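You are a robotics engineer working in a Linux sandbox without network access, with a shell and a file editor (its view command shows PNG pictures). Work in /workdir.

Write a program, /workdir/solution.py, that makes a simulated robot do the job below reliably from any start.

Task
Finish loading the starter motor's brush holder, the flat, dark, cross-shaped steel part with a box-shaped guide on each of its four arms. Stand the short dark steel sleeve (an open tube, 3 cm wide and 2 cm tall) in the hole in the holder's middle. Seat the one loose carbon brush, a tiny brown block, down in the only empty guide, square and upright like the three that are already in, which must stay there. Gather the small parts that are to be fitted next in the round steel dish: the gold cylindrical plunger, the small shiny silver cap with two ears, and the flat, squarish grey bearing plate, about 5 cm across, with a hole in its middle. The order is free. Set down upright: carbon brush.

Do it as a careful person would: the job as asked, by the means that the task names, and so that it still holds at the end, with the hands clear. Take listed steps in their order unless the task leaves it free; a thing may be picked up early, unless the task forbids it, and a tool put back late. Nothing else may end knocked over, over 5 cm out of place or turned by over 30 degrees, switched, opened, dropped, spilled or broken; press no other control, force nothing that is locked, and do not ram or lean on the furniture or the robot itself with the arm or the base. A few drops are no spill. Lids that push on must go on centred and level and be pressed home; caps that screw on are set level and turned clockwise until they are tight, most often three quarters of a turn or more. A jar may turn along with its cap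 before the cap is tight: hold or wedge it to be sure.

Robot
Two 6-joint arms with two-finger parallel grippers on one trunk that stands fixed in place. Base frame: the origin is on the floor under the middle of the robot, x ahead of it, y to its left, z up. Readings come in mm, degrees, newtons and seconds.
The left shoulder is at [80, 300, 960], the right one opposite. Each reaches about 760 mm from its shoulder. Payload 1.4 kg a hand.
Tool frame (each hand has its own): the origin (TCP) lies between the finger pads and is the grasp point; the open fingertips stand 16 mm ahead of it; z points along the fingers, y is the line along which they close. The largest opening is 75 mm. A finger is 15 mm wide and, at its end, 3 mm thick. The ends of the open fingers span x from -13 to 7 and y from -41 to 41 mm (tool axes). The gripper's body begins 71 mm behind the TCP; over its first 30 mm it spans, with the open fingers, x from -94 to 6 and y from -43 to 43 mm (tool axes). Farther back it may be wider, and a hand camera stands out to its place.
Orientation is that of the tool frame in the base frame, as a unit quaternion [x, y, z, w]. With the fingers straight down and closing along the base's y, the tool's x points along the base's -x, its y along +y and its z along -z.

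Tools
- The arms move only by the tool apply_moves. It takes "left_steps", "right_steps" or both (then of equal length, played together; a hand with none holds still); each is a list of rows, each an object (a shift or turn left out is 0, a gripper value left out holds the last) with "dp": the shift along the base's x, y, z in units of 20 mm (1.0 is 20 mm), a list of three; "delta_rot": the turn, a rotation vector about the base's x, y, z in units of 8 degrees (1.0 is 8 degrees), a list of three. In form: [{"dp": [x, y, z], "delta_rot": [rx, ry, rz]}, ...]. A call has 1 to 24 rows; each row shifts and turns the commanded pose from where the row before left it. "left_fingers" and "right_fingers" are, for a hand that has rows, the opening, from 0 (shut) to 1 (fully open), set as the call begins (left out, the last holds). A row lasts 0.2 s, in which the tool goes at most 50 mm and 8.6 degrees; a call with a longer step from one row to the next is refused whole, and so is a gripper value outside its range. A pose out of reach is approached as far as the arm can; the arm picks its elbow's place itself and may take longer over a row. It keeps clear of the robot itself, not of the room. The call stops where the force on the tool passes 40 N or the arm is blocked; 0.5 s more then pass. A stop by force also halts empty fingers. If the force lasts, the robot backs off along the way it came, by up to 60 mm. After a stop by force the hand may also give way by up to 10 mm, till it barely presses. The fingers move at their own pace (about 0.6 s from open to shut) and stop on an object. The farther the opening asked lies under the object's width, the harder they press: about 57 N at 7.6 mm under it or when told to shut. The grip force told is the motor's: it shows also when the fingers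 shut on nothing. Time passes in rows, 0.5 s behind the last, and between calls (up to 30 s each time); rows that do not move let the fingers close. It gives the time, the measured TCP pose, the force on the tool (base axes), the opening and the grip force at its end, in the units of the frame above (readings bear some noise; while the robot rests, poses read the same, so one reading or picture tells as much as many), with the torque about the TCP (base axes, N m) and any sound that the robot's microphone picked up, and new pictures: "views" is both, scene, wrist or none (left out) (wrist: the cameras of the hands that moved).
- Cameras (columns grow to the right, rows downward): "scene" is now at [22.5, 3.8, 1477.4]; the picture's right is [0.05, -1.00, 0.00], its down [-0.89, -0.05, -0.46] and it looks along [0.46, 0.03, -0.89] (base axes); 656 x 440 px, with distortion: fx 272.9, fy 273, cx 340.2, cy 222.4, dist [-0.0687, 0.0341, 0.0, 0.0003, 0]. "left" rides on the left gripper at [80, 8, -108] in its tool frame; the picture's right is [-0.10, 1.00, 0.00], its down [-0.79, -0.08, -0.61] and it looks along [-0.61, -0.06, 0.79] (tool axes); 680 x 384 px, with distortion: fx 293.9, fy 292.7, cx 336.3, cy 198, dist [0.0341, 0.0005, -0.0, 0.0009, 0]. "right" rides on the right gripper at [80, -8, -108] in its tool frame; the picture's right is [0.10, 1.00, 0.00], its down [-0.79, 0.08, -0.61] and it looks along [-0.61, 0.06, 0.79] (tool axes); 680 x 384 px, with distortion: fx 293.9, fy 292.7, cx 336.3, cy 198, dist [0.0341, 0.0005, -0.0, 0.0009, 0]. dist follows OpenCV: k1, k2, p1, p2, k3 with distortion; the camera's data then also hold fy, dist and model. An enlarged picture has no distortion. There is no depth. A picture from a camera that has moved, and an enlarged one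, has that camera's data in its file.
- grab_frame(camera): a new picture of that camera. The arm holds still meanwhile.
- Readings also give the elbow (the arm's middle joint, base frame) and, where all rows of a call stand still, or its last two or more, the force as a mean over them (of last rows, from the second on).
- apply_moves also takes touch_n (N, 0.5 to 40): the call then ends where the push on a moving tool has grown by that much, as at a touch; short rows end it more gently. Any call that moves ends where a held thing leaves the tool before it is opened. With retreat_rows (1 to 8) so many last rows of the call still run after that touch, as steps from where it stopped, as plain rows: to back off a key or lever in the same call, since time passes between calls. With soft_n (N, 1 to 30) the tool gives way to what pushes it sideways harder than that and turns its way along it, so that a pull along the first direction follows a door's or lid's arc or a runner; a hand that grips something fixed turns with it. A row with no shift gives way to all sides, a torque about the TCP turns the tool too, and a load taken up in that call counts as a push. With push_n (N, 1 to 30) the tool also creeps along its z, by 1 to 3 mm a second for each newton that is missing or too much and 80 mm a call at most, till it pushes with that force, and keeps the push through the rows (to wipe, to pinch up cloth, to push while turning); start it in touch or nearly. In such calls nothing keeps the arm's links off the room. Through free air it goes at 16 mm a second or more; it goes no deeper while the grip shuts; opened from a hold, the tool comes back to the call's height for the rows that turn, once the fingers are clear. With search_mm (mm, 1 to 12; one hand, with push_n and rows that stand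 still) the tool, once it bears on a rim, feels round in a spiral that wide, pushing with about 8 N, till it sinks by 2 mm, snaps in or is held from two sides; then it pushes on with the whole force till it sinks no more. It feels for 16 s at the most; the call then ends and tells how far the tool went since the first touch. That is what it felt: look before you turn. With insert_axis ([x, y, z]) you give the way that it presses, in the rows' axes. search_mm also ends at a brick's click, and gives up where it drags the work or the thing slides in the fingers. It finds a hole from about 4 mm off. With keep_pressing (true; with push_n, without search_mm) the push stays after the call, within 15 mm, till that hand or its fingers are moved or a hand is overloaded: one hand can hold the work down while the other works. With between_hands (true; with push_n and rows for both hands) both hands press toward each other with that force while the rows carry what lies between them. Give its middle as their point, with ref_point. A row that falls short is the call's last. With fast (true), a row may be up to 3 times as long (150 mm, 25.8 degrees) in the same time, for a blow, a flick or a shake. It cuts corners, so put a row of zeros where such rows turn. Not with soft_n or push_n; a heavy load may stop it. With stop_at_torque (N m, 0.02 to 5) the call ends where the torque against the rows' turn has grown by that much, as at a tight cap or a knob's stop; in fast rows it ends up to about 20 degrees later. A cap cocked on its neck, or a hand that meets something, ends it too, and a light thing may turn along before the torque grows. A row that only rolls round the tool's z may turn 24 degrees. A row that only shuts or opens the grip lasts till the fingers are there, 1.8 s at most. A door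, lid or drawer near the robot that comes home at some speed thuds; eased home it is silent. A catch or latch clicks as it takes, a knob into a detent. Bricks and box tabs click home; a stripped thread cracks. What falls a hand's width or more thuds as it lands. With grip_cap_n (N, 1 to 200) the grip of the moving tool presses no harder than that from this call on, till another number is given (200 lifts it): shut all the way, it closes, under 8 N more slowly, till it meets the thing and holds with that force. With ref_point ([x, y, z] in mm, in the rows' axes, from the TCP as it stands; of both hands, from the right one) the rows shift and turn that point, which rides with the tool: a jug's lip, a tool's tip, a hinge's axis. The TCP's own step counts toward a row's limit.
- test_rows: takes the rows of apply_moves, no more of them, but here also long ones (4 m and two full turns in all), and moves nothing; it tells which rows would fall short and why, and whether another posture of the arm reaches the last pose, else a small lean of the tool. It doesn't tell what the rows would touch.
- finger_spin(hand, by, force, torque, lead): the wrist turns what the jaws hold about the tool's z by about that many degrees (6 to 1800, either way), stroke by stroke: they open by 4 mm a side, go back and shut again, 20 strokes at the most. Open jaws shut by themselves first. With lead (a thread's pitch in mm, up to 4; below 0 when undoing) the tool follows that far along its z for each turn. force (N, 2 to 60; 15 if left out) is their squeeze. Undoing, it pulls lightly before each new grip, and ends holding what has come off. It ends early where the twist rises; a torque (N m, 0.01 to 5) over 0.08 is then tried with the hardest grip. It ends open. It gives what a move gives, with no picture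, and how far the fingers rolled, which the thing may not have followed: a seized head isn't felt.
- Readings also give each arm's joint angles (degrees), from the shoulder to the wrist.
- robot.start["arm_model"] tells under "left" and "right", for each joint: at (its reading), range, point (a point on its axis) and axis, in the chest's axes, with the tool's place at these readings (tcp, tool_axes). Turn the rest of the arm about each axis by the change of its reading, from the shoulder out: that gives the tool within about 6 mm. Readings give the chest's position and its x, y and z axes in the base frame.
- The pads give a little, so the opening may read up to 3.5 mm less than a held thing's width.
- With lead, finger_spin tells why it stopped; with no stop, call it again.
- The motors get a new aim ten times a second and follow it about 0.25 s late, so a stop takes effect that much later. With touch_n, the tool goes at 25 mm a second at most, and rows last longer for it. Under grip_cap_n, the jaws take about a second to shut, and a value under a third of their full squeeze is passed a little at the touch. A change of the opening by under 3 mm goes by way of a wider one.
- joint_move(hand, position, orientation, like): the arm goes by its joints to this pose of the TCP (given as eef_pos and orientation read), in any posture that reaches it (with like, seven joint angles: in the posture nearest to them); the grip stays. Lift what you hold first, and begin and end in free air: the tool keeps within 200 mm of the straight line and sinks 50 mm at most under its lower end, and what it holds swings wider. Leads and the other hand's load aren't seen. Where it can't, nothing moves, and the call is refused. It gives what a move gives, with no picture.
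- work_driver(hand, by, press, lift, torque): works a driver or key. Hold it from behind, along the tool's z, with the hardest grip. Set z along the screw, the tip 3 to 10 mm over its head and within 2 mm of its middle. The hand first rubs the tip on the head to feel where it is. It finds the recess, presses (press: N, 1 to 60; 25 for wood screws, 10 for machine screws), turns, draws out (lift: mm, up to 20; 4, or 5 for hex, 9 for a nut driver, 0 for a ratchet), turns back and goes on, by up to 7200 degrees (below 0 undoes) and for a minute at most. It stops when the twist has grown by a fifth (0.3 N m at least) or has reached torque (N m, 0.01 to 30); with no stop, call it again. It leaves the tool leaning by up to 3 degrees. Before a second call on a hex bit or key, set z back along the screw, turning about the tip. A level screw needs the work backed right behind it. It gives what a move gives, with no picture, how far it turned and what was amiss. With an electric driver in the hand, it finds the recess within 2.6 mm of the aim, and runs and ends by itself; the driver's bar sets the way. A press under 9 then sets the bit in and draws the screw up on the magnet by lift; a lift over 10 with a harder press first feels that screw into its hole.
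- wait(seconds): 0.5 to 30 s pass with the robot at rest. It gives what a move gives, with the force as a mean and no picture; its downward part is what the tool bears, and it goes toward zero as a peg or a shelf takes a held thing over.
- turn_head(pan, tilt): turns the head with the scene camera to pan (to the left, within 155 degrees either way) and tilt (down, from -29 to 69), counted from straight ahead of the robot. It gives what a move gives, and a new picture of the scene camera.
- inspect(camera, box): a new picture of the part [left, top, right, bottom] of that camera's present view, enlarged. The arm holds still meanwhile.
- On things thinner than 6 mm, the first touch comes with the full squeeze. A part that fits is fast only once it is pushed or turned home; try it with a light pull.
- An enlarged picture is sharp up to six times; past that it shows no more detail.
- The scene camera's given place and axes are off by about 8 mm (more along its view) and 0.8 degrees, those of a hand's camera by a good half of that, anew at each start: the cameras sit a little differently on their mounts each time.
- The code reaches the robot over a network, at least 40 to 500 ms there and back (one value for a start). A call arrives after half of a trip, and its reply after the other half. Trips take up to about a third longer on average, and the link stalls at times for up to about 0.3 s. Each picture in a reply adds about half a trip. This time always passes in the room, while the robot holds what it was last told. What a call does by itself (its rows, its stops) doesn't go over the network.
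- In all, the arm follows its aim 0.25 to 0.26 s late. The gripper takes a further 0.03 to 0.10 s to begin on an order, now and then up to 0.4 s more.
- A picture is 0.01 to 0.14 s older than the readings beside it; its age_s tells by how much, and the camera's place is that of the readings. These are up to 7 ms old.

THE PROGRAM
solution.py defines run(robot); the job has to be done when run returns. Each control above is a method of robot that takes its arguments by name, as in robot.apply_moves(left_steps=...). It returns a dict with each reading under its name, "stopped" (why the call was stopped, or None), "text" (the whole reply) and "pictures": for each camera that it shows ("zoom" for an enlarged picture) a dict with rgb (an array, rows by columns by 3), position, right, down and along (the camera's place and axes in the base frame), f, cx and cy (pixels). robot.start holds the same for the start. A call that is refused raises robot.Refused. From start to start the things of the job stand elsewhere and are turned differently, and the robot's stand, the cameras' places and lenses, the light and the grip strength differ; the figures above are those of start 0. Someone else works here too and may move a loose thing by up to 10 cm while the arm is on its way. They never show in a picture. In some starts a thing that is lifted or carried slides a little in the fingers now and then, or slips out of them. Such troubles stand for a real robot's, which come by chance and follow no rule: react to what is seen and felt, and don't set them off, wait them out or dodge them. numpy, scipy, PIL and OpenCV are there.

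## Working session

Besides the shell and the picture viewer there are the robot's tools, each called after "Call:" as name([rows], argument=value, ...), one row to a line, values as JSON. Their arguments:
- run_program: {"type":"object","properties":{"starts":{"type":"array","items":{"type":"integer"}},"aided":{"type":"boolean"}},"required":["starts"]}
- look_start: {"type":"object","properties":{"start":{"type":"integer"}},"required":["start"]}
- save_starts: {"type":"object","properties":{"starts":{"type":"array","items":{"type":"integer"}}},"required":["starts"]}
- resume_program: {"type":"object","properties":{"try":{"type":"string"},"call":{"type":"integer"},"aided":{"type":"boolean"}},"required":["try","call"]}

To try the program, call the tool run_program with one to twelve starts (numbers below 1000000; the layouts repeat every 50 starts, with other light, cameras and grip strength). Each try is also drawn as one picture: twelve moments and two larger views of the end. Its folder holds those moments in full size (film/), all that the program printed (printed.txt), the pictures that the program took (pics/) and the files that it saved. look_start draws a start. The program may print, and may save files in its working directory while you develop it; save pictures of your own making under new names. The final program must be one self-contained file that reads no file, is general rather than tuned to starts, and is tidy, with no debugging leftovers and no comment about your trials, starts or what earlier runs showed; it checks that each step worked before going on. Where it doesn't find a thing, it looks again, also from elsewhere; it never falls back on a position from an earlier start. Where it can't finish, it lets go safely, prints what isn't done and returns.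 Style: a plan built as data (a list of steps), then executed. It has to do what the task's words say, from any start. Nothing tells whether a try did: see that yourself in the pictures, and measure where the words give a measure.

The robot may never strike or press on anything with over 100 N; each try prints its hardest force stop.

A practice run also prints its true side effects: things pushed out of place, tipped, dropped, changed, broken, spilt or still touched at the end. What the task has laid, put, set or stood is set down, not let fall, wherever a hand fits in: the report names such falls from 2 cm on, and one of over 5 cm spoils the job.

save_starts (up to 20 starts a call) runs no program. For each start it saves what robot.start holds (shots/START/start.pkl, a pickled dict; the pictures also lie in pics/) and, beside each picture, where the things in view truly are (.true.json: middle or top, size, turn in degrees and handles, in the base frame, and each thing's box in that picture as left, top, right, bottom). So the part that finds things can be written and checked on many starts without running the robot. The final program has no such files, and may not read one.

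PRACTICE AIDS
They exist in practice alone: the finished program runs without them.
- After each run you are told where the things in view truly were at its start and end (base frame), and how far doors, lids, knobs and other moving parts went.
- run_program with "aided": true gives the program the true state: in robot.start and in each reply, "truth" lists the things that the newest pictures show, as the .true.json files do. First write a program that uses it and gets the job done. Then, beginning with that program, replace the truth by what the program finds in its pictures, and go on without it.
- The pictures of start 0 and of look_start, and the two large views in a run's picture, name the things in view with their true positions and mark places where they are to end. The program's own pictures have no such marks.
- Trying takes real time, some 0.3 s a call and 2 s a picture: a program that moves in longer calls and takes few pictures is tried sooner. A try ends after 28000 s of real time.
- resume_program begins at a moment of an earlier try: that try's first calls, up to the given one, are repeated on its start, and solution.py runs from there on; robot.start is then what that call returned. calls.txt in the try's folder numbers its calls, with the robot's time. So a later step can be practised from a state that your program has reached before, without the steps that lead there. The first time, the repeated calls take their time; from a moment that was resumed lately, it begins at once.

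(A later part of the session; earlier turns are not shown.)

```bash
cd /workdir && cat src/45_map.py src/50_chain.py src/52_hand.py
```

```text
# ---------------------------------------------------------------- the bench's own pattern as a map

class BenchMap:
    """A top view of the bench: where it is clear, and its mottling, by which a hand camera finds its true pose."""
    CORNER, SHAPE, PATCH = np.array([200, -620]), (580, 1240), 16

    def __init__(self, views):
        total, self.cover = np.zeros(self.SHAPE + (2,), np.float32), np.zeros(self.SHAPE, np.float32)
        for view in views:
            pattern, known = self.pattern(view, np.ones(view.size[::-1], np.uint8))
            total += pattern
            self.cover += known
        self.image = total / np.maximum(self.cover, 1)[..., None]
        _, labels, stats, _ = cv2.connectedComponentsWithStats(cv2.erode(1 - self.marks(views), disc(9)))
        bare = cv2.dilate(np.uint8(labels == 1 + stats[1:, cv2.CC_STAT_AREA].argmax()), disc(9))
        self.clear = np.uint8(binary_fill_holes(bare))      # the bare bench and what stands free on it
        self.fringed = cv2.morphologyEx(np.pad(self.clear, 95), cv2.MORPH_CLOSE, disc(90))[95:-95, 95:-95]
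        self.stains = np.zeros_like(self.clear)             # marks that belong to the bench

    def marks(self, views):
        """Where the pictures show something else than the bench's soft mottling."""
        total, cover = np.zeros(self.SHAPE + (4,), np.float32), np.zeros(self.SHAPE + (1,), np.float32)
        for view in views:
            sharp = np.sqrt(sum(((a - b) ** 2).mean(2) for a, b in zip(view.slopes(0.8), view.slopes(2.5))))
            known = cv2.erode(view.top_view(np.ones_like(sharp), self.CORNER, self.SHAPE), disc(3))[..., None]
            total += view.top_view(np.dstack([sharp, view.log]), self.CORNER, self.SHAPE) * known
            cover += known
        top = cv2.GaussianBlur(total / np.maximum(cover, 0.01), (0, 0), 1.2)
        top -= np.median(top[180:380, 400:840], (0, 1))
        return np.uint8((top[..., 0] > 0.022) | (np.abs(top[..., 1:].mean(2)) > 1) | (np.ptp(top[..., 1:], axis=2) > 0.4))

    def cells(self, points):
        """Columns and rows."""
        return np.clip(np.round(np.atleast_2d(points)[:, :2] - self.CORNER), 0, np.array(self.SHAPE) - 1).astype(np.int32)[:, ::-1]

    def shadow(self, points, eye):
        """What a body with those corners stands on or hides from the eye, widened by a margin."""
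        hidden = eye + (points - eye) * (BENCH_Z - eye[2]) / (points[:, 2:] - eye[2])
        hull = cv2.convexHull(self.cells(np.vstack([points, hidden])))
        return cv2.dilate(cv2.fillConvexPoly(np.zeros(self.SHAPE, np.uint8), hull, 1), disc(4))

    def is_clear(self, points):
        column, row = self.cells(points).T
        return self.clear[row, column] > 0

    def blobs(self, marks):
        """The middle and the reach of each cluster of marks, the largest first."""
        count, labels = cv2.connectedComponents(cv2.dilate(marks, disc(4)))
        clusters = sorted((np.argwhere((labels == k) & (marks > 0)) for k in range(1, count)), key=len, reverse=True)
        return [(np.r_[self.CORNER + (cells.min(0) + cells.max(0)) / 2, BENCH_Z], np.ptp(cells, axis=0).max() / 2 + 12)
                for cells in clusters if len(cells) > 60]

    def pattern(self, view, mask):
        """Local contrast in brightness and hue, seen from above, and where it is known."""
        known = cv2.erode(view.top_view(mask, self.CORNER, self.SHAPE), np.ones((3, 3))).astype(np.float32)
        top = view.top_view(cv2.GaussianBlur(view.log, (0, 0), 0.7), self.CORNER, self.SHAPE)
        top = np.dstack([top.mean(2), 2 * (top[..., 0] - top[..., 2])]) * known[..., None]
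        fine, wide = (cv2.GaussianBlur(top, (0, 0), s) / (cv2.GaussianBlur(known, (0, 0), s)[..., None] + 1e-4)
                      for s in (1.5, 6))
        return np.tanh((fine - wide) / 0.06) * known[..., None], known

    def matches(self, view, mask, reach):
        """Bench points, and the pixels at which the view shows them."""
        pattern, known = self.pattern(view, mask)
        half, edge = self.PATCH, self.PATCH + reach
        whole = cv2.erode(known * np.minimum(self.cover, 1), np.ones((2 * half + 1,) * 2))
        spots = np.argwhere(whole[edge:-edge:10, edge:-edge:10] > 0) * 10 + edge
        to_picture = view.plane_map(self.CORNER, BENCH_Z, 1.0)
        points, pixels = [], []
        for i, j in spots[np.linspace(0, len(spots) - 1, min(len(spots), 300)).astype(int)]:
            match = cv2.matchTemplate(self.image[i - edge:i + edge + 1, j - edge:j + edge + 1],
                                      pattern[i - half:i + half + 1, j - half:j + half + 1], cv2.TM_CCORR_NORMED)
            _, best, _, (b, a) = cv2.minMaxLoc(match)
            if best > 0.4 and 0 < a < 2 * reach and 0 < b < 2 * reach:
                fine = [0.5 * (lo - hi) / min(lo - 2 * best + hi, -1e-6)
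                        for lo, hi in (match[a - 1:a + 2:2, b], match[a, b - 1:b + 2:2])]
                points.append([*(self.CORNER + (i + a - reach, j + b - reach) + fine), BENCH_Z])
                u = to_picture @ (j, i, 1)
                pixels.append(u[:2] / u[2])
        return np.array(points), np.array(pixels)

    def locate(self, view, mask, pivot, covariance):
        """How to nudge the view about the pivot onto the pattern, and the information (inverse covariance) in that.

        covariance tells how far off the view may be. None if the pattern isn't found."""
        start, step, prior = view.T, np.zeros(6), np.linalg.inv(covariance)
        lever = np.sqrt(np.trace(covariance[:3, :3])) + 3 * np.sqrt(np.trace(covariance[3:, 3:]))
        for reach in (int(np.clip(2 * lever, 7, 36)), 4):
            points, pixels = self.matches(view, mask, reach)
            if len(points) < 15:
                break
            points, pixels = np.repeat(points, 2, 0), pixels.ravel()
            normals = np.tile(np.eye(2), (len(points) // 2, 1))
            tolerance = np.array([0.45 * view.scale(p) for p in points]) + 0.15
            for attempt in range(4):
                rates = -pixel_rates(view, points, normals, pivot + step[:3]) / tolerance[:, None]
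                miss = (pixels - view.project(points[::2]).ravel()) / tolerance + rates @ step
                if attempt == 0 and reach > 4:
                    step = consensus(rates, miss, prior)
                weight = np.repeat((1 + ((miss - rates @ step) ** 2).reshape(-1, 2).sum(1) / 2) ** -2, 2)
                information = rates.T * weight @ rates / 3
                evidence = rates.T * weight @ miss / 3
                step = np.linalg.solve(information + prior, evidence)
                view.T = nudged(pose(pivot), step) @ pose(-pivot) @ start
        view.T = start
        if len(points) < 30 or weight.sum() < max(30, 0.2 * len(weight)) or step @ prior @ step > 40:
            return None
        self.stats = weight.sum() / 2, len(weight) / 2, step @ prior @ step  #dbg
        return np.linalg.solve(information + 1e-6 * prior, evidence), information


def consensus(rates, miss, prior):
    """The step that explains most of the matches (pairs of rows), from those that a few of them suggest."""
    rng = np.random.default_rng(0)
    best, most = np.zeros(6), 0.0
    for _ in range(150):
        rows = (2 * rng.integers(len(miss) // 2, size=(3, 1)) + [0, 1]).ravel()
        for _ in range(2):
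            step = np.linalg.solve(rates[rows].T @ rates[rows] + prior, rates[rows].T @ miss[rows])
            agree = ((miss - rates @ step) ** 2).reshape(-1, 2).sum(1) < 9
            rows = np.repeat(agree, 2)
        merit = agree.sum() - 0.3 * step @ prior @ step
        if merit > most:
            best, most = step, merit
    return best


# ---------------------------------------------------------------- an arm's geometry

class Chain:
    """An arm's six joints, and an estimate of how its true pose differs from the motors' readings."""
    JOINTS = [0, 1, 3, 4, 5, 6]
    LEAST_ELBOW = 18.0      # an arm near its full stretch follows its commands badly

    def __init__(self, start, side):
        model = start["arm_model"][side]
        chest = pose(start["chest position"], np.array(start["chest axes"]).T)
        self.at, self.limits, points, axes = (np.array(model[key], float)[self.JOINTS]
                                              for key in ("at", "range", "point", "axis"))
        self.limits[2, 0] = self.LEAST_ELBOW
        self.points, self.axes = apply(chest, points), unit(axes @ chest[:3, :3].T)
        self.tool = chest @ pose(model["tcp"], Rotation.from_matrix(np.array(model["tool_axes"]).T).as_matrix())
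        square = np.r_[0, self.at[1:4], 90, 0]
        self.at, (self.tool, self.points, self.axes) = square, self.posed(square)
        self.wrist = self.points[5] + self.axes[5] * ((self.points[4] - self.points[5]) @ self.axes[5])
        self.wrist_frame = Rotation.from_matrix(self.axes[3:].T * (1, 1, -1)).as_matrix()
        # The errors: six joint offsets, a shift of the base and a turn of the hand about the TCP.
        self.error = np.zeros(12)
        self.doubt = np.diag(np.array([1, 1, 1, 2.5, 2, 3.5, 12, 10, 4, 0.6, 0.6, 0.6]) ** 2)
        self.last_fixed = None

    def posed(self, q):
        """The tool's pose, and each joint's point and axis, at the joint angles q."""
        T, points, axes = np.eye(4), np.zeros((6, 3)), np.zeros((6, 3))
        for k in range(6):
            points[k], axes[k] = apply(T, self.points[k]), T[:3, :3] @ self.axes[k]
            R = rot(self.axes[k] * (q[k] - self.at[k]))
            T = T @ pose(self.points[k] - R @ self.points[k], R)
        return T @ self.tool, points, axes

    def forward(self, q):
        return self.posed(q)[0]

    def inverse(self, T):
        """Joint angles for the pose, whatever their limits; None if it is out of reach."""
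        move = T @ inv(self.tool)
        out = apply(move, self.wrist) - self.points[0]
        turn = heading(out) - heading(self.wrist - self.points[0])
        M = self.wrist_frame.T @ rot((0, 0, -turn)) @ move[:3, :3] @ self.wrist_frame
        pitch, swing, roll = np.arctan2(-M[1, 2], M[2, 2]), np.arcsin(M[0, 2]), np.arctan2(M[0, 1], M[0, 0])
        shoulder, elbow, fore, wrist = (np.vstack([self.points[1:4], self.wrist]) - self.points[0]) @ (1j, 0, 1)
        target = rot((0, 0, -turn)) @ out @ (1j, 0, 1)
        upper, lower, span = elbow - shoulder, fore - elbow, target - shoulder - (wrist - fore) * np.exp(1j * pitch)
        cosine = (abs(span) ** 2 - abs(upper) ** 2 - abs(lower) ** 2) / (2 * abs(upper * lower))
        if abs(cosine) > 1:
            return None
        bend = np.arccos(cosine) - np.angle(lower / upper)
        lift = np.angle(span / (upper + lower * np.exp(1j * bend)))
        return self.at + np.r_[turn * np.sign(self.axes[0, 2]), np.degrees([lift, bend, pitch - lift - bend, swing, roll])]

    def true_pose(self, q):
        return shifted(self.forward(q + self.error[:6]), self.error[6:9]) @ pose(R=rot(self.error[9:]))

    def solve(self, T):
        """The readings at which the tool truly stands at T; None if it is out of reach."""
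        q = self.inverse(shifted(T, -self.error[6:9]) @ pose(R=rot(-self.error[9:])))
        return None if q is None else q - self.error[:6]

    def room(self, q):
        """Degrees to the nearest joint limit."""
        return -90.0 if q is None else float(np.minimum(q - self.limits[:, 0], self.limits[:, 1] - q).min())

    def strain(self, tool):
        """Grows as the joints near their limits on coming down to that pose; infinite if the arm doesn't get there."""
        q = self.solve(tool) if apart(tool[:3, 3], self.points[0]) < 700 else None
        if self.room(q) < 3:
            return np.inf
        room = min(self.room(q), self.room(self.solve(shifted(tool, 55 * UP))))
        return np.inf if room < 3 else 2 * np.exp(-room / 6) + np.exp((46 - q[2]) / 7)

    def spread(self, q):
        """The true pose's nudge per unit of each error, and the errors' covariance on coming to q."""
        T, points, axes = self.posed(q + self.error[:6])
        rates = np.vstack([np.radians(np.cross(axes, T[:3, 3] - points)).T, axes.T])
        moved = 0.0 if self.last_fixed is None else np.linalg.norm((q - self.last_fixed)[:5]) / 30
        drift = np.r_[np.full(6, 0.1), np.full(3, 0.4), np.full(3, 0.06)] ** 2 * (0.3 + moved)
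        return np.c_[rates, np.eye(6, 3), np.vstack([np.zeros((3, 3)), T[:3, :3]])], self.doubt + np.diag(drift)

    def covariance(self, q):
        rates, doubt = self.spread(q)
        return rates @ doubt @ rates.T

    def learn(self, q, T, information):
        """Takes in that the tool truly stood at T, with that inverse covariance, at the readings q."""
        before = self.error.copy()
        for _ in range(3):
            rates, doubt = self.spread(q)
            gain = doubt @ rates.T @ np.linalg.solve(information @ rates @ doubt @ rates.T + np.eye(6), information)
            self.error = before + gain @ (gap(T, self.true_pose(q)) + rates @ (self.error - before))
        self.doubt, self.last_fixed = doubt - gain @ rates @ doubt, q

# ---------------------------------------------------------------- the hand, and what it must keep clear of

TIP_CORNERS = np.array([(-5.7, 0, 17.7), (7.3, 0, 17.7)])


def tool_turn(closing, lean):
    """The tool's axes when the fingers close level along that heading and lean away from the camera."""
    return rot((0, 0, closing - 90)) @ rot((0, -lean, 0)) @ np.diag([-1.0, 1, -1])


def pinching(point, closing, lean):
    """The tool's pose with the lowest part of the pads at the point."""
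    R = tool_turn(closing, lean)
    middle = R @ (np.clip(1 + 0.19 * lean, -5.7, 7.3), 0, 17.7)
    return pose(np.asarray(point) - [*middle[:2], (TIP_CORNERS @ R[2]).min()], R)


def finger_shape(opening):
    """The fingers' outlines, in the tool frame."""
    shape = Shape(0.8)
    for s in (-1, 1):
        def at(*corners):
            return [(x, s * (opening / 2 + y), z) for x, y, z in corners]

        for _ in range(3):
            shape.path(at((7, 0.2, 16), (7, 2.6, 16)))
        shape.path(at((7, 3.27, 14), (7, 7.75, -10.8), (7, 13.55, -25)))
        shape.path(at((7, -0.1, 15), (7, 1.36, -20)))
        if opening > 25:
            shape.path(at((6, -0.1, 16), (-4, -0.1, 16), (-26.5, 0.2, -10)))
    return shape


def finger_solids(opening):
    shape = Shape(1.0)
    for s in (-1, 1):
        shape.solid([(x, s * (opening / 2 + y), z) for z, back, thick in ((16, -4, 3), (-45, -57, 18))
                     for x in (back, 7) for y in (0, thick)])
    return shape


def hand_points(opening):
    """Points on the outside of a hand, in the tool frame; away from the tips they stand out by a safe distance."""
    levels = ((17.7, -5.7, 7.3, 3), (9, -13, 7.3, 4.5), (2, -19, 8, 6), (-10, -30, 9, 10), (-25, -50, 12, 18),
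              (-45, -76, 14, 32), (-62, -102, 14, 34), (-100, -102, 14, 34))
    fingers = [(x, s * (opening / 2 + y), z) for z, back, front, thick in levels
               for x in np.linspace(back, front, 4) for y in (0, thick) for s in (-1, 1)]
    camera = [(x, y, z) for x, z in ((68, -112), (92, -98), (108, -118)) for y in (-22, -8, 8, 22)]
    return np.array(fingers + camera)


class Terrain:
    """Heights above the bench of what stands on it, widened by a margin (mm); beyond clear_to stand other things."""
    CORNER, CELL, SHAPE = np.array([0, -700]), 2.0, (500, 700)

    def __init__(self, places, clear_to, margin):
        self.heights = np.zeros(self.SHAPE, np.uint8)
        for kind, T in places.items():
            layer, points = np.zeros_like(self.heights), apply(T, kind.bulk)
            top = kind.height if kind in BASES else points[:, 2].max() - BENCH_Z
            cv2.fillConvexPoly(layer, cv2.convexHull(self.cells(points)), round(top))
            if kind is DISH:
                self.fill(layer, T, 63, DISH_FLOOR_Z)
            self.raise_to(layer)
        self.heights = cv2.dilate(self.heights, disc(round(margin / self.CELL)))
        self.heights[int(clear_to / self.CELL):] = 110

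    def fill(self, layer, T, radius, height):
        return cv2.circle(layer, self.cells(T[None, :3, 3])[0].tolist(), round(radius / self.CELL), round(height), -1)

    def raise_to(self, heights):
        self.heights = np.maximum(self.heights, heights)

    def allow_for(self, kind, T, shift):
        """Makes room for a thing that may stand up to shift mm from T."""
        self.raise_to(self.fill(np.zeros_like(self.heights), T, kind.radius + shift, kind.height))

    def cells(self, points):
        """Columns and rows."""
        cells = np.round((points[:, :2] - self.CORNER) / self.CELL)
        return np.clip(cells, 0, np.array(self.SHAPE) - 1).astype(np.int32)[:, ::-1]

    def clearance(self, points):
        column, row = self.cells(points).T
        return float((points[:, 2] - BENCH_Z - self.heights[row, column]).min())
```

```bash
cd /workdir && cat src/60_arm.py src/70_shop.py
```

```text
# ---------------------------------------------------------------- moving an arm

class Setback(Exception):
    """Something has gone wrong that a fresh start of the step may mend."""


class DeadEnd(Setback):
    """The step can't be done as things now stand."""


class Arm:
    PLAY = np.array([0.25, 0.8, 0.55, 0.3, 0.3, 0.3])       # degrees by which friction holds each joint back
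    RUN_UP = 24.0                                           # mm over which a landing gets its joints sliding

    def __init__(self, robot, side):
        self.robot, self.side = robot, side
        self.chain, self.camera = Chain(robot.start, side), Camera(robot, side)
        self._read(robot.start)
        self.aim = self.q       # where the joints would come to rest without friction
        self.told_mount = self.mount = inv(self.chain.forward(self.q)) @ self.camera.first.told
        self.home = pose((250, 480 if side == "left" else -480, 1000), tool_turn(90, 10))
        self.calibrated = False

    def _read(self, reply):
        self._note(pose(reply[self.side + "_eef_pos"], Rotation.from_quat(reply[self.side + "_orientation"]).as_matrix()))
        self.width = reply[self.side + "_gripper_width"]

    def _note(self, reading):
        self.q = self.chain.inverse(reading)

    @property
    def pose(self):
        return self.chain.true_pose(self.q)

    def _call(self, steps, **options):
        rows = [{"dp": (step[:3] / 20).tolist(), "delta_rot": (step[3:] / 8).tolist()} for step in steps]
        try:
            reply = self.robot.apply_moves(**{self.side + "_steps": rows}, views="none", **options)
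        except self.robot.Refused as refusal:
            raise Setback(f"a move was refused: {refusal}") from refusal
        self._read(reply)
        if reply["stopped"]:
            self.aim = self.q
            raise Setback(reply["stopped"])

    def rest(self):
        self._call(np.zeros((6, 6)))

    def set_fingers(self, opening, force=200):
        self._call(np.zeros((6, 6)), grip_cap_n=force, **{self.side + "_fingers": float(np.clip(opening / 75, 0, 1))})

    def go(self, path, heed=1.0):
        """Leads the joints through the path, each commanded ahead by its play, and leaves them slack at its end.

        heed is the share of the miss at the end that later moves make up for."""
        if not len(path):
            return
        aims, passed, way = [self.aim], self.q, np.zeros(6)
        for q in path:
            moves = np.abs(q - passed) > 0.03
            way, passed = np.where(moves, np.sign(q - passed), way), np.where(moves, q, passed)
            aims.append(np.where(way == 0, self.aim, q + way * self.PLAY))
        aims += [aims[-1] - way * self.PLAY] * 2
        poses, steps = [self.chain.forward(q) for q in aims], []
        for step in map(gap, poses[1:], poses):
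            parts = int(max(np.linalg.norm(step[:3]) / 48, np.linalg.norm(step[3:]) / 8.4)) + 1
            steps += [step / parts] * parts
        for end in range((len(steps) - 1) % 24 + 1, len(steps) + 1, 24):
            self._call(steps[max(end - 24, 0):end])
        note("  follow", self.side[0], len(steps), "miss", (self.q - path[-1]) * np.where(way, 1, np.nan), way.astype(int), gap(self.chain.forward(self.q), self.chain.forward(path[-1]))[:3], quiet=True)  #dbg
        self.aim = aims[-1] + heed * (self.q - path[-1]) * np.abs(way)

    def angles(self, T):
        """Joint angles for the pose, drawn in toward the shoulder and kept within what the joints can do."""
        inward = unit((self.chain.points[0] - T[:3, 3]) * (1, 1, 0))
        for by in range(0, 400, 2):
            q = self.chain.solve(shifted(T, by * inward))
            if q is not None and q[2] > 10:
                return np.clip(q, self.chain.limits[:, 0] + 2, self.chain.limits[:, 1] - 2)
        raise Setback("a place is out of reach")

    def paced(self, way, pace):
        """A path through the joint angles of way, at most pace mm a row, that starts and ends gently."""
        poses = [self.chain.forward(q) for q in way]
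        steps = np.array([gap(b, a) for a, b in zip(poses, poses[1:])])
        along = np.r_[0, np.cumsum(np.maximum(np.linalg.norm(steps[:, :3], axis=1), 4.5 * np.linalg.norm(steps[:, 3:], axis=1)))]
        if along[-1] < 1:
            return []
        marks = [0.0]
        while marks[-1] < along[-1] / 2:
            marks.append(marks[-1] + min(pace, 3 + 0.7 * marks[-1]))
        marks = np.array(marks) * along[-1] / 2 / marks[-1]
        marks = np.r_[marks[1:], along[-1] - marks[-2::-1]]
        return list(np.array([np.interp(marks, along, column) for column in np.transpose(way)]).T)

    def upward(self, by):
        """A path straight up."""
        here = self.pose
        way = [self.angles(shifted(here, z * UP)) for z in np.linspace(0, by, 2 + int(by / 15))[1:]]
        return self.paced([self.q] + way, 20) if by > 1 else []

    def rise(self, by):
        self.go(self.upward(by))

    def travel(self, goal, terrain, points, headroom):
        """Takes the tool to the goal or above it, with the points (tool frame) headroom mm over the terrain."""
        here, start, end = self.pose, self.q, self.angles(goal)
        length = max(np.linalg.norm(goal[:3, 3] - here[:3, 3]), 2.5 * np.abs(end - start).max(), 1.0)
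        shares = np.linspace(0, 1, 3 + int(length / 10))
        swung = [self.chain.true_pose(start + share * (end - start)) for share in shares]
        direct = [nudged(here, share * gap(goal, here)) for share in shares]
        for straight, level in ((1, 1), (0.5, 1), (1, 0), (0.7, 0), (0.35, 0), (0, 0)):
            poses = [nudged(T, gap(D, T) * (straight, straight, 1, level, level, level)) for T, D in zip(swung, direct)]
            lifts = np.array([max(headroom - terrain.clearance(apply(T, points)), 0) for T in poses])
            lifts = (lifts - 0.6 * length * np.abs(shares - shares[:, None])).max(1)
            poses = [shifted(T, lift * UP) for T, lift in zip(poses, lifts)]
            way = [self.chain.solve(T) for T in poses]
            if all(q is not None and q[2] > min(start[2], end[2], 48) - 6 for q in way):
                if not level or (min(map(self.chain.room, way)) > 0 and np.abs(np.diff(way, axis=0)).max() < 12):
                    break
        self.go(self.upward(lifts[0]) + self.paced([self.angles(T) for T in poses], 30))

    def land(self, goal, heed=1.0):
        """Comes straight down on the goal, always in the same way, so that friction leaves the same miss."""
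        height = max(self.pose[2, 3] - goal[2, 3], self.RUN_UP)
        path = self.upward(goal[2, 3] + height - self.pose[2, 3])
        descent = np.array([self.angles(shifted(goal, z * UP)) for z in np.arange(0, height + 2, 4)[::-1]])
        idle = np.abs(descent[-6] - descent[-1]) < 0.4
        descent[:, idle] = descent[-1, idle]
        path += self.paced([path[-1] if path else self.q, descent[0] - 0.7 * idle], 15)
        self.go(path + [descent[0] - 0.35 * idle, *descent, descent[-1], descent[-1]], heed)

    def press_down(self, goal):
        """Goes on down to the goal from where a landing has left it, without a run-up."""
        depth = self.pose[2, 3] - goal[2, 3]
        if depth > 2.5:
            path = [self.angles(shifted(goal, z * UP)) for z in np.linspace(depth, 0, 2 + int(depth / 3))[1:]]
            self.go(path + path[-1:] * 2, 0)

    def settle_on(self, goal, hover, press, near, tries):
        """Lands on the goal, or press mm below it, till the miss is near enough (mm across, mm up or down).

        Landings in free air, hover mm higher, teach it the friction's share. Tells whether it got there."""
        for attempt in range(1, tries + 1):
            heed = max(1 / attempt, 0.35)
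            if press or attempt == 1:
                self.land(shifted(goal, hover * UP), heed)
            self.land(shifted(goal, -press * UP), 0 if press else min(heed, 0.5))
            miss = gap(self.pose, goal)
            note("  settle miss", miss)  #dbg
            if np.hypot(*miss[:2]) < near[0] and -press - near[1] < miss[2] < near[1]:
                return True
        return False

    def _placed(self, view):
        self._note(view.told @ inv(self.told_mount))
        view.T = self.pose @ self.mount
        return view

    def frame(self):
        return self._placed(self.camera.frame())

    def close_up(self, centre, span):
        return self._placed(self.camera.zoom(self.pose @ self.mount, centre, span))

    def fingers(self):
        """The fingers, as something that hides other things."""
        return finger_solids(self.width), self.pose

    def find_fingertips(self):
        """Corrects the camera's place on the hand from where it sees the fingers. Tells how well they fitted."""
        tips, T = np.array([7.0, 0, 10]), np.eye(4)
        ray = unit(tips - self.told_mount[:3, 3])
        across = unit(np.cross(ray, (0, 1, 0)))
        axes = np.array([across, np.cross(ray, across), ray]).T
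        sideways = [(a, b, 0) for a in range(-12, 13, 3) for b in range(-12, 13, 3)]
        lengthwise = [(0, 0, c) for c in range(-21, 22, 3)]
        scores = []
        for opening, span, offsets, slack in ((22, 38, sideways, (6, 6, 0.5)), (75, 66, lengthwise, (1, 1, 6))):
            self.set_fingers(opening)
            view, shape = self.camera.zoom(self.told_mount, apply(T, tips), span), finger_shape(self.width)
            view.T = self.told_mount = inv(self.chain.forward(self.q)) @ view.told
            fit = max((fit_shape(view, shape, shifted(T, axes @ offset), slack + (0.01,) * 3, (2, 1.4, 1, 0.7, 0.5), axes=axes)
                       for offset in offsets), key=lambda fit: fit.score)
            show(view, "fingers", (shape, fit.T))  #dbg
            T = fit.T
            axes[:, 2] = unit(apply(T, tips) - view.eye)
            scores.append(fit.score)
        self.mount = inv(T) @ self.told_mount
        note("fingertips", self.side, T[:3, 3], np.array(scores))  #dbg
        return min(scores)

# ---------------------------------------------------------------- what is known of the bench

class Workshop:
    """The arms, the head, and where the things stand."""
    TILES = [(x, y) for x, row in ((390, (-375, -125, 125, 375)), (590, (-400, -133, 133, 400))) for y in row]
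    SEEN, SURE = 0.25, 0.32     # scores of a fit that bear out a thing where it is expected, and anywhere

    def __init__(self, robot):
        self.robot = robot
        self.arms = [Arm(robot, side) for side in ("left", "right")]
        self.head, self.head_pose, self.head_error = Camera(robot, "scene"), None, np.eye(4)
        self.map, self.clear_to = None, 0.0
        self.places = {}        # the pose of each thing when it was last seen
        self.inside = {}        # the base that a thing lies in
        self.missing = {}       # for each thing that may be anywhere, the spot to look at first
        self.upset = set()      # the things that may have fallen over
        self.strays = []        # where the head saw something on the clear bench that it couldn't name
        self.stale = True       # whether the whole bench has to be looked over anew

    def known(self, without=None):
        return {kind: T for kind, T in self.places.items() if kind is not without and kind not in self.missing}

    def terrain(self, margin, without=None):
        return Terrain(self.known(without), self.clear_to or 1000, margin)

    def base_at(self, kind, point):
        """The base that a thing of that kind lies in or on, if its middle is over the point."""
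        bases = [base for base in BASES if base in self.known() and KINDS.index(base) < KINDS.index(kind)]
        return next((base for base in bases if apart(point, self.places[base][:3, 3]) < 0.85 * base.radius), None)

    def floor_at(self, kind, point):
        """The point, at the height at which the thing would rest there."""
        rises = {None: 0, DISH: DISH_FLOOR_Z, HOLDER: {BRUSH: GUIDE_FLOOR_Z, SLEEVE: 0}.get(kind, RIM_Z)}
        return np.array([*point[:2], BENCH_Z + rises[self.base_at(kind, point)]])

    def put(self, kind, T):
        """Notes where the thing is; what lies in it has moved with it."""
        for other, base in self.inside.items():
            if base is kind:
                self.places[other] = T @ inv(self.places[kind]) @ self.places[other]
        self.places[kind], self.inside[kind] = T, self.base_at(kind, kind.middle(T))
        self.missing.pop(kind, None)
        self.clear_to = max(self.clear_to, apply(T, kind.bulk)[:, 0].max() + 25)

    def lose(self, kind):
        self.missing[kind], self.inside[kind] = kind.middle(self.places[kind]), None
        self.upset.add(kind)

    def move_empty(self, arm, goal):
        """Takes an empty hand to the goal or above it, high enough to pass the dish wherever that may be."""
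        terrain = self.terrain(20)
        terrain.raise_to(DISH.height)
        arm.travel(goal, terrain, hand_points(arm.width), 14 if self.places else 80)

    def park(self, but=None):
        """Takes the arms out of the way, and out of the head's view of the bench."""
        for arm in self.arms:
            if arm is not but and np.linalg.norm(gap(arm.pose, arm.home)) > 40:
                self.move_empty(arm, arm.home)

    def make_sure_of(self, *kinds):
        if self.stale:
            self.survey()
        for kind in kinds:
            if kind in self.missing:
                self.find(kind)

    # ---- with the head

    def head_view(self, centre, span=280):
        view = self.head.zoom(self.head_pose @ self.head_error, [*centre[:2], BENCH_Z], span)
        view.T = view.told @ self.head_error
        return view

    def survey(self):
        """Looks over the whole bench for all the things; the first time, it also maps the bench."""
        self.park()
        first = self.map is None
        if first:
            self.head_pose = View(self.robot.turn_head(pan=0, tilt=55)["pictures"]["scene"]).told
        views = [self.head_view(centre) for centre in self.TILES]
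        if first:
            self.level_head(views)
            for view in views:
                view.T = view.told @ self.head_error
            self.map = BenchMap(views)
        marks = self.map.marks(views) & ~self.map.stains
        for kind in KINDS:
            if self.spot(kind, views, marks):
                shadow = self.map.shadow(apply(self.places[kind], kind.bulk), views[0].eye)
                marks[shadow > 0] = 0
                self.map.clear = np.uint8(binary_fill_holes(self.map.clear | shadow))
        if first and not self.missing:
            self.map.stains = cv2.dilate(marks, disc(2))
        self.strays = [centre for centre, _ in self.map.blobs(marks & self.map.clear)]
        note("strays", *self.strays)  #dbg
        self.stale = False

    def windows(self, views, blobs):
        """Each blob with the tile that shows it best."""
        return [(min(zip(views, self.TILES), key=lambda tile: apart(centre, tile[1]))[0], centre, reach) for centre, reach in blobs]

    def level_head(self, views):
        """Corrects the head camera's height and tilt by the holder, which is flat and of known size."""
        rough = BenchMap(views)
        fit, _ = recognise(HOLDER, self.windows(views, rough.blobs(rough.marks(views) & rough.fringed)),
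                           HOLDER.rests(HOLDER.lies), count=2)
        if fit.score > self.SEEN:
            view = self.head_view(fit.p, 200)
            fit = fit_shape(view, HOLDER.shape, fit.T, (20, 20, 15, 1, 1, 5), (1.5, 1, 1, 1, 0.7, 0.7, 0.7, 0.7))
            righting = pose(view.eye, rot(np.degrees(np.cross(fit.T[:3, 2], UP)))) @ pose(-view.eye)
            righting[2, 3] += BENCH_Z - apply(righting, fit.p)[2]
            self.head_error = inv(view.told) @ righting @ view.T
            note("head", fit.score, gap(view.told @ self.head_error, view.told))  #dbg

    def vacant(self, kind, T, base):
        """Whether the thing can lie at T, in that base or on the bare bench, without being one of the larger things."""
        middle = kind.middle(T)
        taken = [(other, at) for other, at in self.known(without=base).items() if KINDS.index(other) < KINDS.index(kind)]
        if kind is BRUSH:
            taken += [(BRUSH, self.places[HOLDER] @ spin(a) @ GUIDE) for a in (90, 180, 270)]
        return self.base_at(kind, middle) is base and not any(other.covers(at, middle) for other, at in taken)

    def facing(self, kind):
        return heading(kind.footing(self.places[kind])[:3, 0]) if kind in self.places else 0.0

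    def spot(self, kind, views, marks):
        """Looks for the thing among the marks on the bench, and tells whether it is there.

        What stands close to the bench's edge or its clutter counts only for a thing that hasn't been seen yet."""
        for area in (self.map.clear, self.map.fringed)[:1 if kind in self.places else 2]:
            blobs = self.map.blobs(marks & area)
            if kind is DISH:
                blobs = [(np.array([x, y, BENCH_Z]), 140) for x, y in self.TILES]
            fit, view = recognise(kind, self.windows(views, blobs), kind.rests(kind.lies[:1], self.facing(kind)),
                                  count=6 if kind is BRUSH else 2, allowed=lambda T: self.vacant(kind, T, None))
            note("spot", kind.name, round(fit.score, 2), fit.p, round(fit.yaw), lie_no(kind, fit.T), versus(self, kind, fit.T))  #dbg
            if fit.score > self.SEEN:
                break
        if self.inside.get(kind) is None and fit.score > self.SEEN:
            self.put(kind, self.oriented(kind, view, fit.T))
            return True
        if self.inside.get(kind) is None or fit.score > self.SURE:
            self.places.setdefault(kind, fit.T if fit.score else on_bench(*self.TILES[1]))
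            self.lose(kind)
        return False

    def oriented(self, kind, view, T):
        """The pose with the holder's x toward its empty guide, or a dish's x away from the nearer arm."""
        if kind is HOLDER and self.inside.get(BRUSH) is not HOLDER:
            return min((T @ spin(a) for a in (0, 90, 180, 270)),
                       key=lambda T: max(BRUSH.tint(view, T @ GUIDE @ spin(a)) for a in (0, 90, 180, 270)))
        if kind is DISH and DISH not in self.inside.values():
            return on_bench(*T[:2, 3], heading(min((T[:3, 3] - arm.chain.points[0] for arm in self.arms), key=np.linalg.norm)))
        return T

    # ---- with a hand's camera

    def ready(self, arm):
        """Clears the bench for this arm. The first time, it finds the camera's place on the hand and the arm's errors."""
        self.park(but=arm)
        if not arm.calibrated:
            x, side = np.clip(self.places[HOLDER][0, 3] - 90, 370, 490), np.sign(arm.home[1, 3])
            for y, closing in ((330, 90), (170, 90 + 40 * side)):
                self.move_empty(arm, pose((x, y * side, BENCH_Z + 85), tool_turn(closing, 0)))
                arm.calibrated = arm.calibrated or arm.find_fingertips() > 0.35
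                self.take_bearings(arm)

    def take_bearings(self, arm):
        """Learns where the hand truly is from the bench's pattern."""
        view = arm.frame()
        mask = np.zeros(view.size[::-1], np.uint8)
        mask[6:-6, 8:-8] = 1
        hand = hand_points(arm.width)
        covered = [apply(arm.pose, hand[hand[:, 0] < 20])]
        covered += [apply(T, kind.bulk * (1.1, 1.1, 1)) for kind, T in self.places.items()]
        for points in covered:
            points = points[apply(inv(view.T), points)[:, 2] > 10]
            if len(points) > 2:
                cv2.fillConvexPoly(mask, cv2.convexHull(np.clip(view.project(points), -5e3, 5e3).astype(np.int32)), 0)
        T = arm.pose
        found = self.map.locate(view, mask, T[:3, 3], arm.chain.covariance(arm.q))
        if found is not None:
            arm.chain.learn(arm.q, nudged(T, found[0]), found[1])
        note("  bearings", arm.side[0], *((gap(arm.pose, T), np.round(self.map.stats)) if found else ("FAILED",)))  #dbg

    def hiding(self, arm, kind):
        """What may hide the thing from that hand's camera."""
        return [arm.fingers()] + [(other.shape, T) for other, T in self.known(without=kind).items()
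                                  if apart(T[:3, 3], arm.pose[:3, 3]) < other.radius + 120]

    def close_look(self, arm, kind, T, reach, slack=(1.0, 0.3)):
        """Fits the thing in a close-up, within reach mm of T."""
        view, footing, others = arm.close_up(kind.middle(T), 1.7 * (kind.radius + reach)), kind.footing(T), self.hiding(arm, kind)
        lies = kind.lies if kind in self.upset else kind.lies[:1]
        rests = [shifted(T, -footing[:3, 3]), *kind.rests(lies, heading(footing[:3, 0]))]
        fit, _ = recognise(kind, [(view, footing[:3, 3], reach)], rests, slack, others, 4 * len(lies))
        note("  sight", kind.name, round(fit.score, 2), round(fit.shown), gap(fit.T, T), lie_no(kind, fit.T), versus(self, kind, fit.T))  #dbg
        show(view, kind.name, (kind.shape, fit.T if fit.score else T, others))  #dbg
        return fit

    def sight(self, arm, kind, reach, slack=(1.0, 0.3)):
        """Finds just where the thing is, within reach mm of where it should be."""
        fit = self.close_look(arm, kind, self.places[kind], reach, slack)
        if fit.score < self.SEEN:
            self.lose(kind)
            raise Setback(f"the {kind.name} is not where it should be")
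        self.put(kind, fit.T)

    def look_down_on(self, spot):
        """Brings the camera of a hand as straight above the spot as may be. Gives that arm, or None."""
        terrain, hand, best = self.terrain(20), hand_points(75), (np.inf, None, None)
        for arm, closing, lean, distance in product(self.arms, range(0, 360, 30), (-20, -5, 5, 15, 25, 35), (215, 320)):
            R = tool_turn(closing, lean)
            ray = rot((0, 16, 0)) @ arm.mount[:3, 2]        # passes over the fingertips
            T = pose(spot - R @ (arm.mount[:3, 3] + distance * ray), R)
            cost = arm.chain.strain(T) + lean / 12 + distance / 200
            if cost < best[0] and terrain.clearance(apply(T, hand)) > 14:
                best = cost, arm, T
        _, arm, T = best
        if arm is not None:
            self.ready(arm)
            arm.set_fingers(75)
            self.move_empty(arm, T)
            self.take_bearings(arm)
        return arm

    def find(self, kind):
        """Searches with the hands' cameras: where the head saw something, and where the head can't see well."""
        last, dish = kind.middle(self.places[kind]), self.places[DISH][:3, 3]
        spots = [*sorted(self.strays, key=lambda p: apart(p, last))[:4], self.missing[kind], dish, self.places[HOLDER][:3, 3],
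                 dish + 90 * unit(dish * (1, 1, 0))]
        searched = []
        for spot in (self.floor_at(kind, p) for p in spots):
            if any(apart(spot, p) < 20 and spot[2] == p[2] for p in searched):
                continue
            searched.append(spot)
            arm = self.look_down_on(spot)
            if arm is None:
                continue
            view, base = arm.close_up(spot, 110 + 2 * kind.radius), self.base_at(kind, spot)
            windows = [(view, spot + (dx, dy, 0), 28) for dx, dy in product((-26, 26), repeat=2)]
            for cant in (0, 24)[:1 if kind in BASES else 2]:
                slack = (2 + cant / 12, 1 + cant / 3)
                fit, _ = recognise(kind, windows, kind.rests(kind.lies, self.facing(kind), cant), slack, self.hiding(arm, kind),
                                   3 * len(kind.lies), lambda T: self.vacant(kind, T, base))
                note(" search", kind.name, spot, cant, round(fit.score, 2), fit.p, lie_no(kind, fit.T), versus(self, kind, fit.T))  #dbg
                show(view, f"search {cant} " + kind.name, (kind.shape, fit.T))  #dbg
                if fit.score > 0.8 * self.SEEN:
                    fit = self.close_look(arm, kind, fit.T, 6, slack)
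                    if fit.score > self.SURE:
                        self.put(kind, self.oriented(kind, view, fit.T))
                        return
        raise DeadEnd(f"the {kind.name} is not to be found")
```

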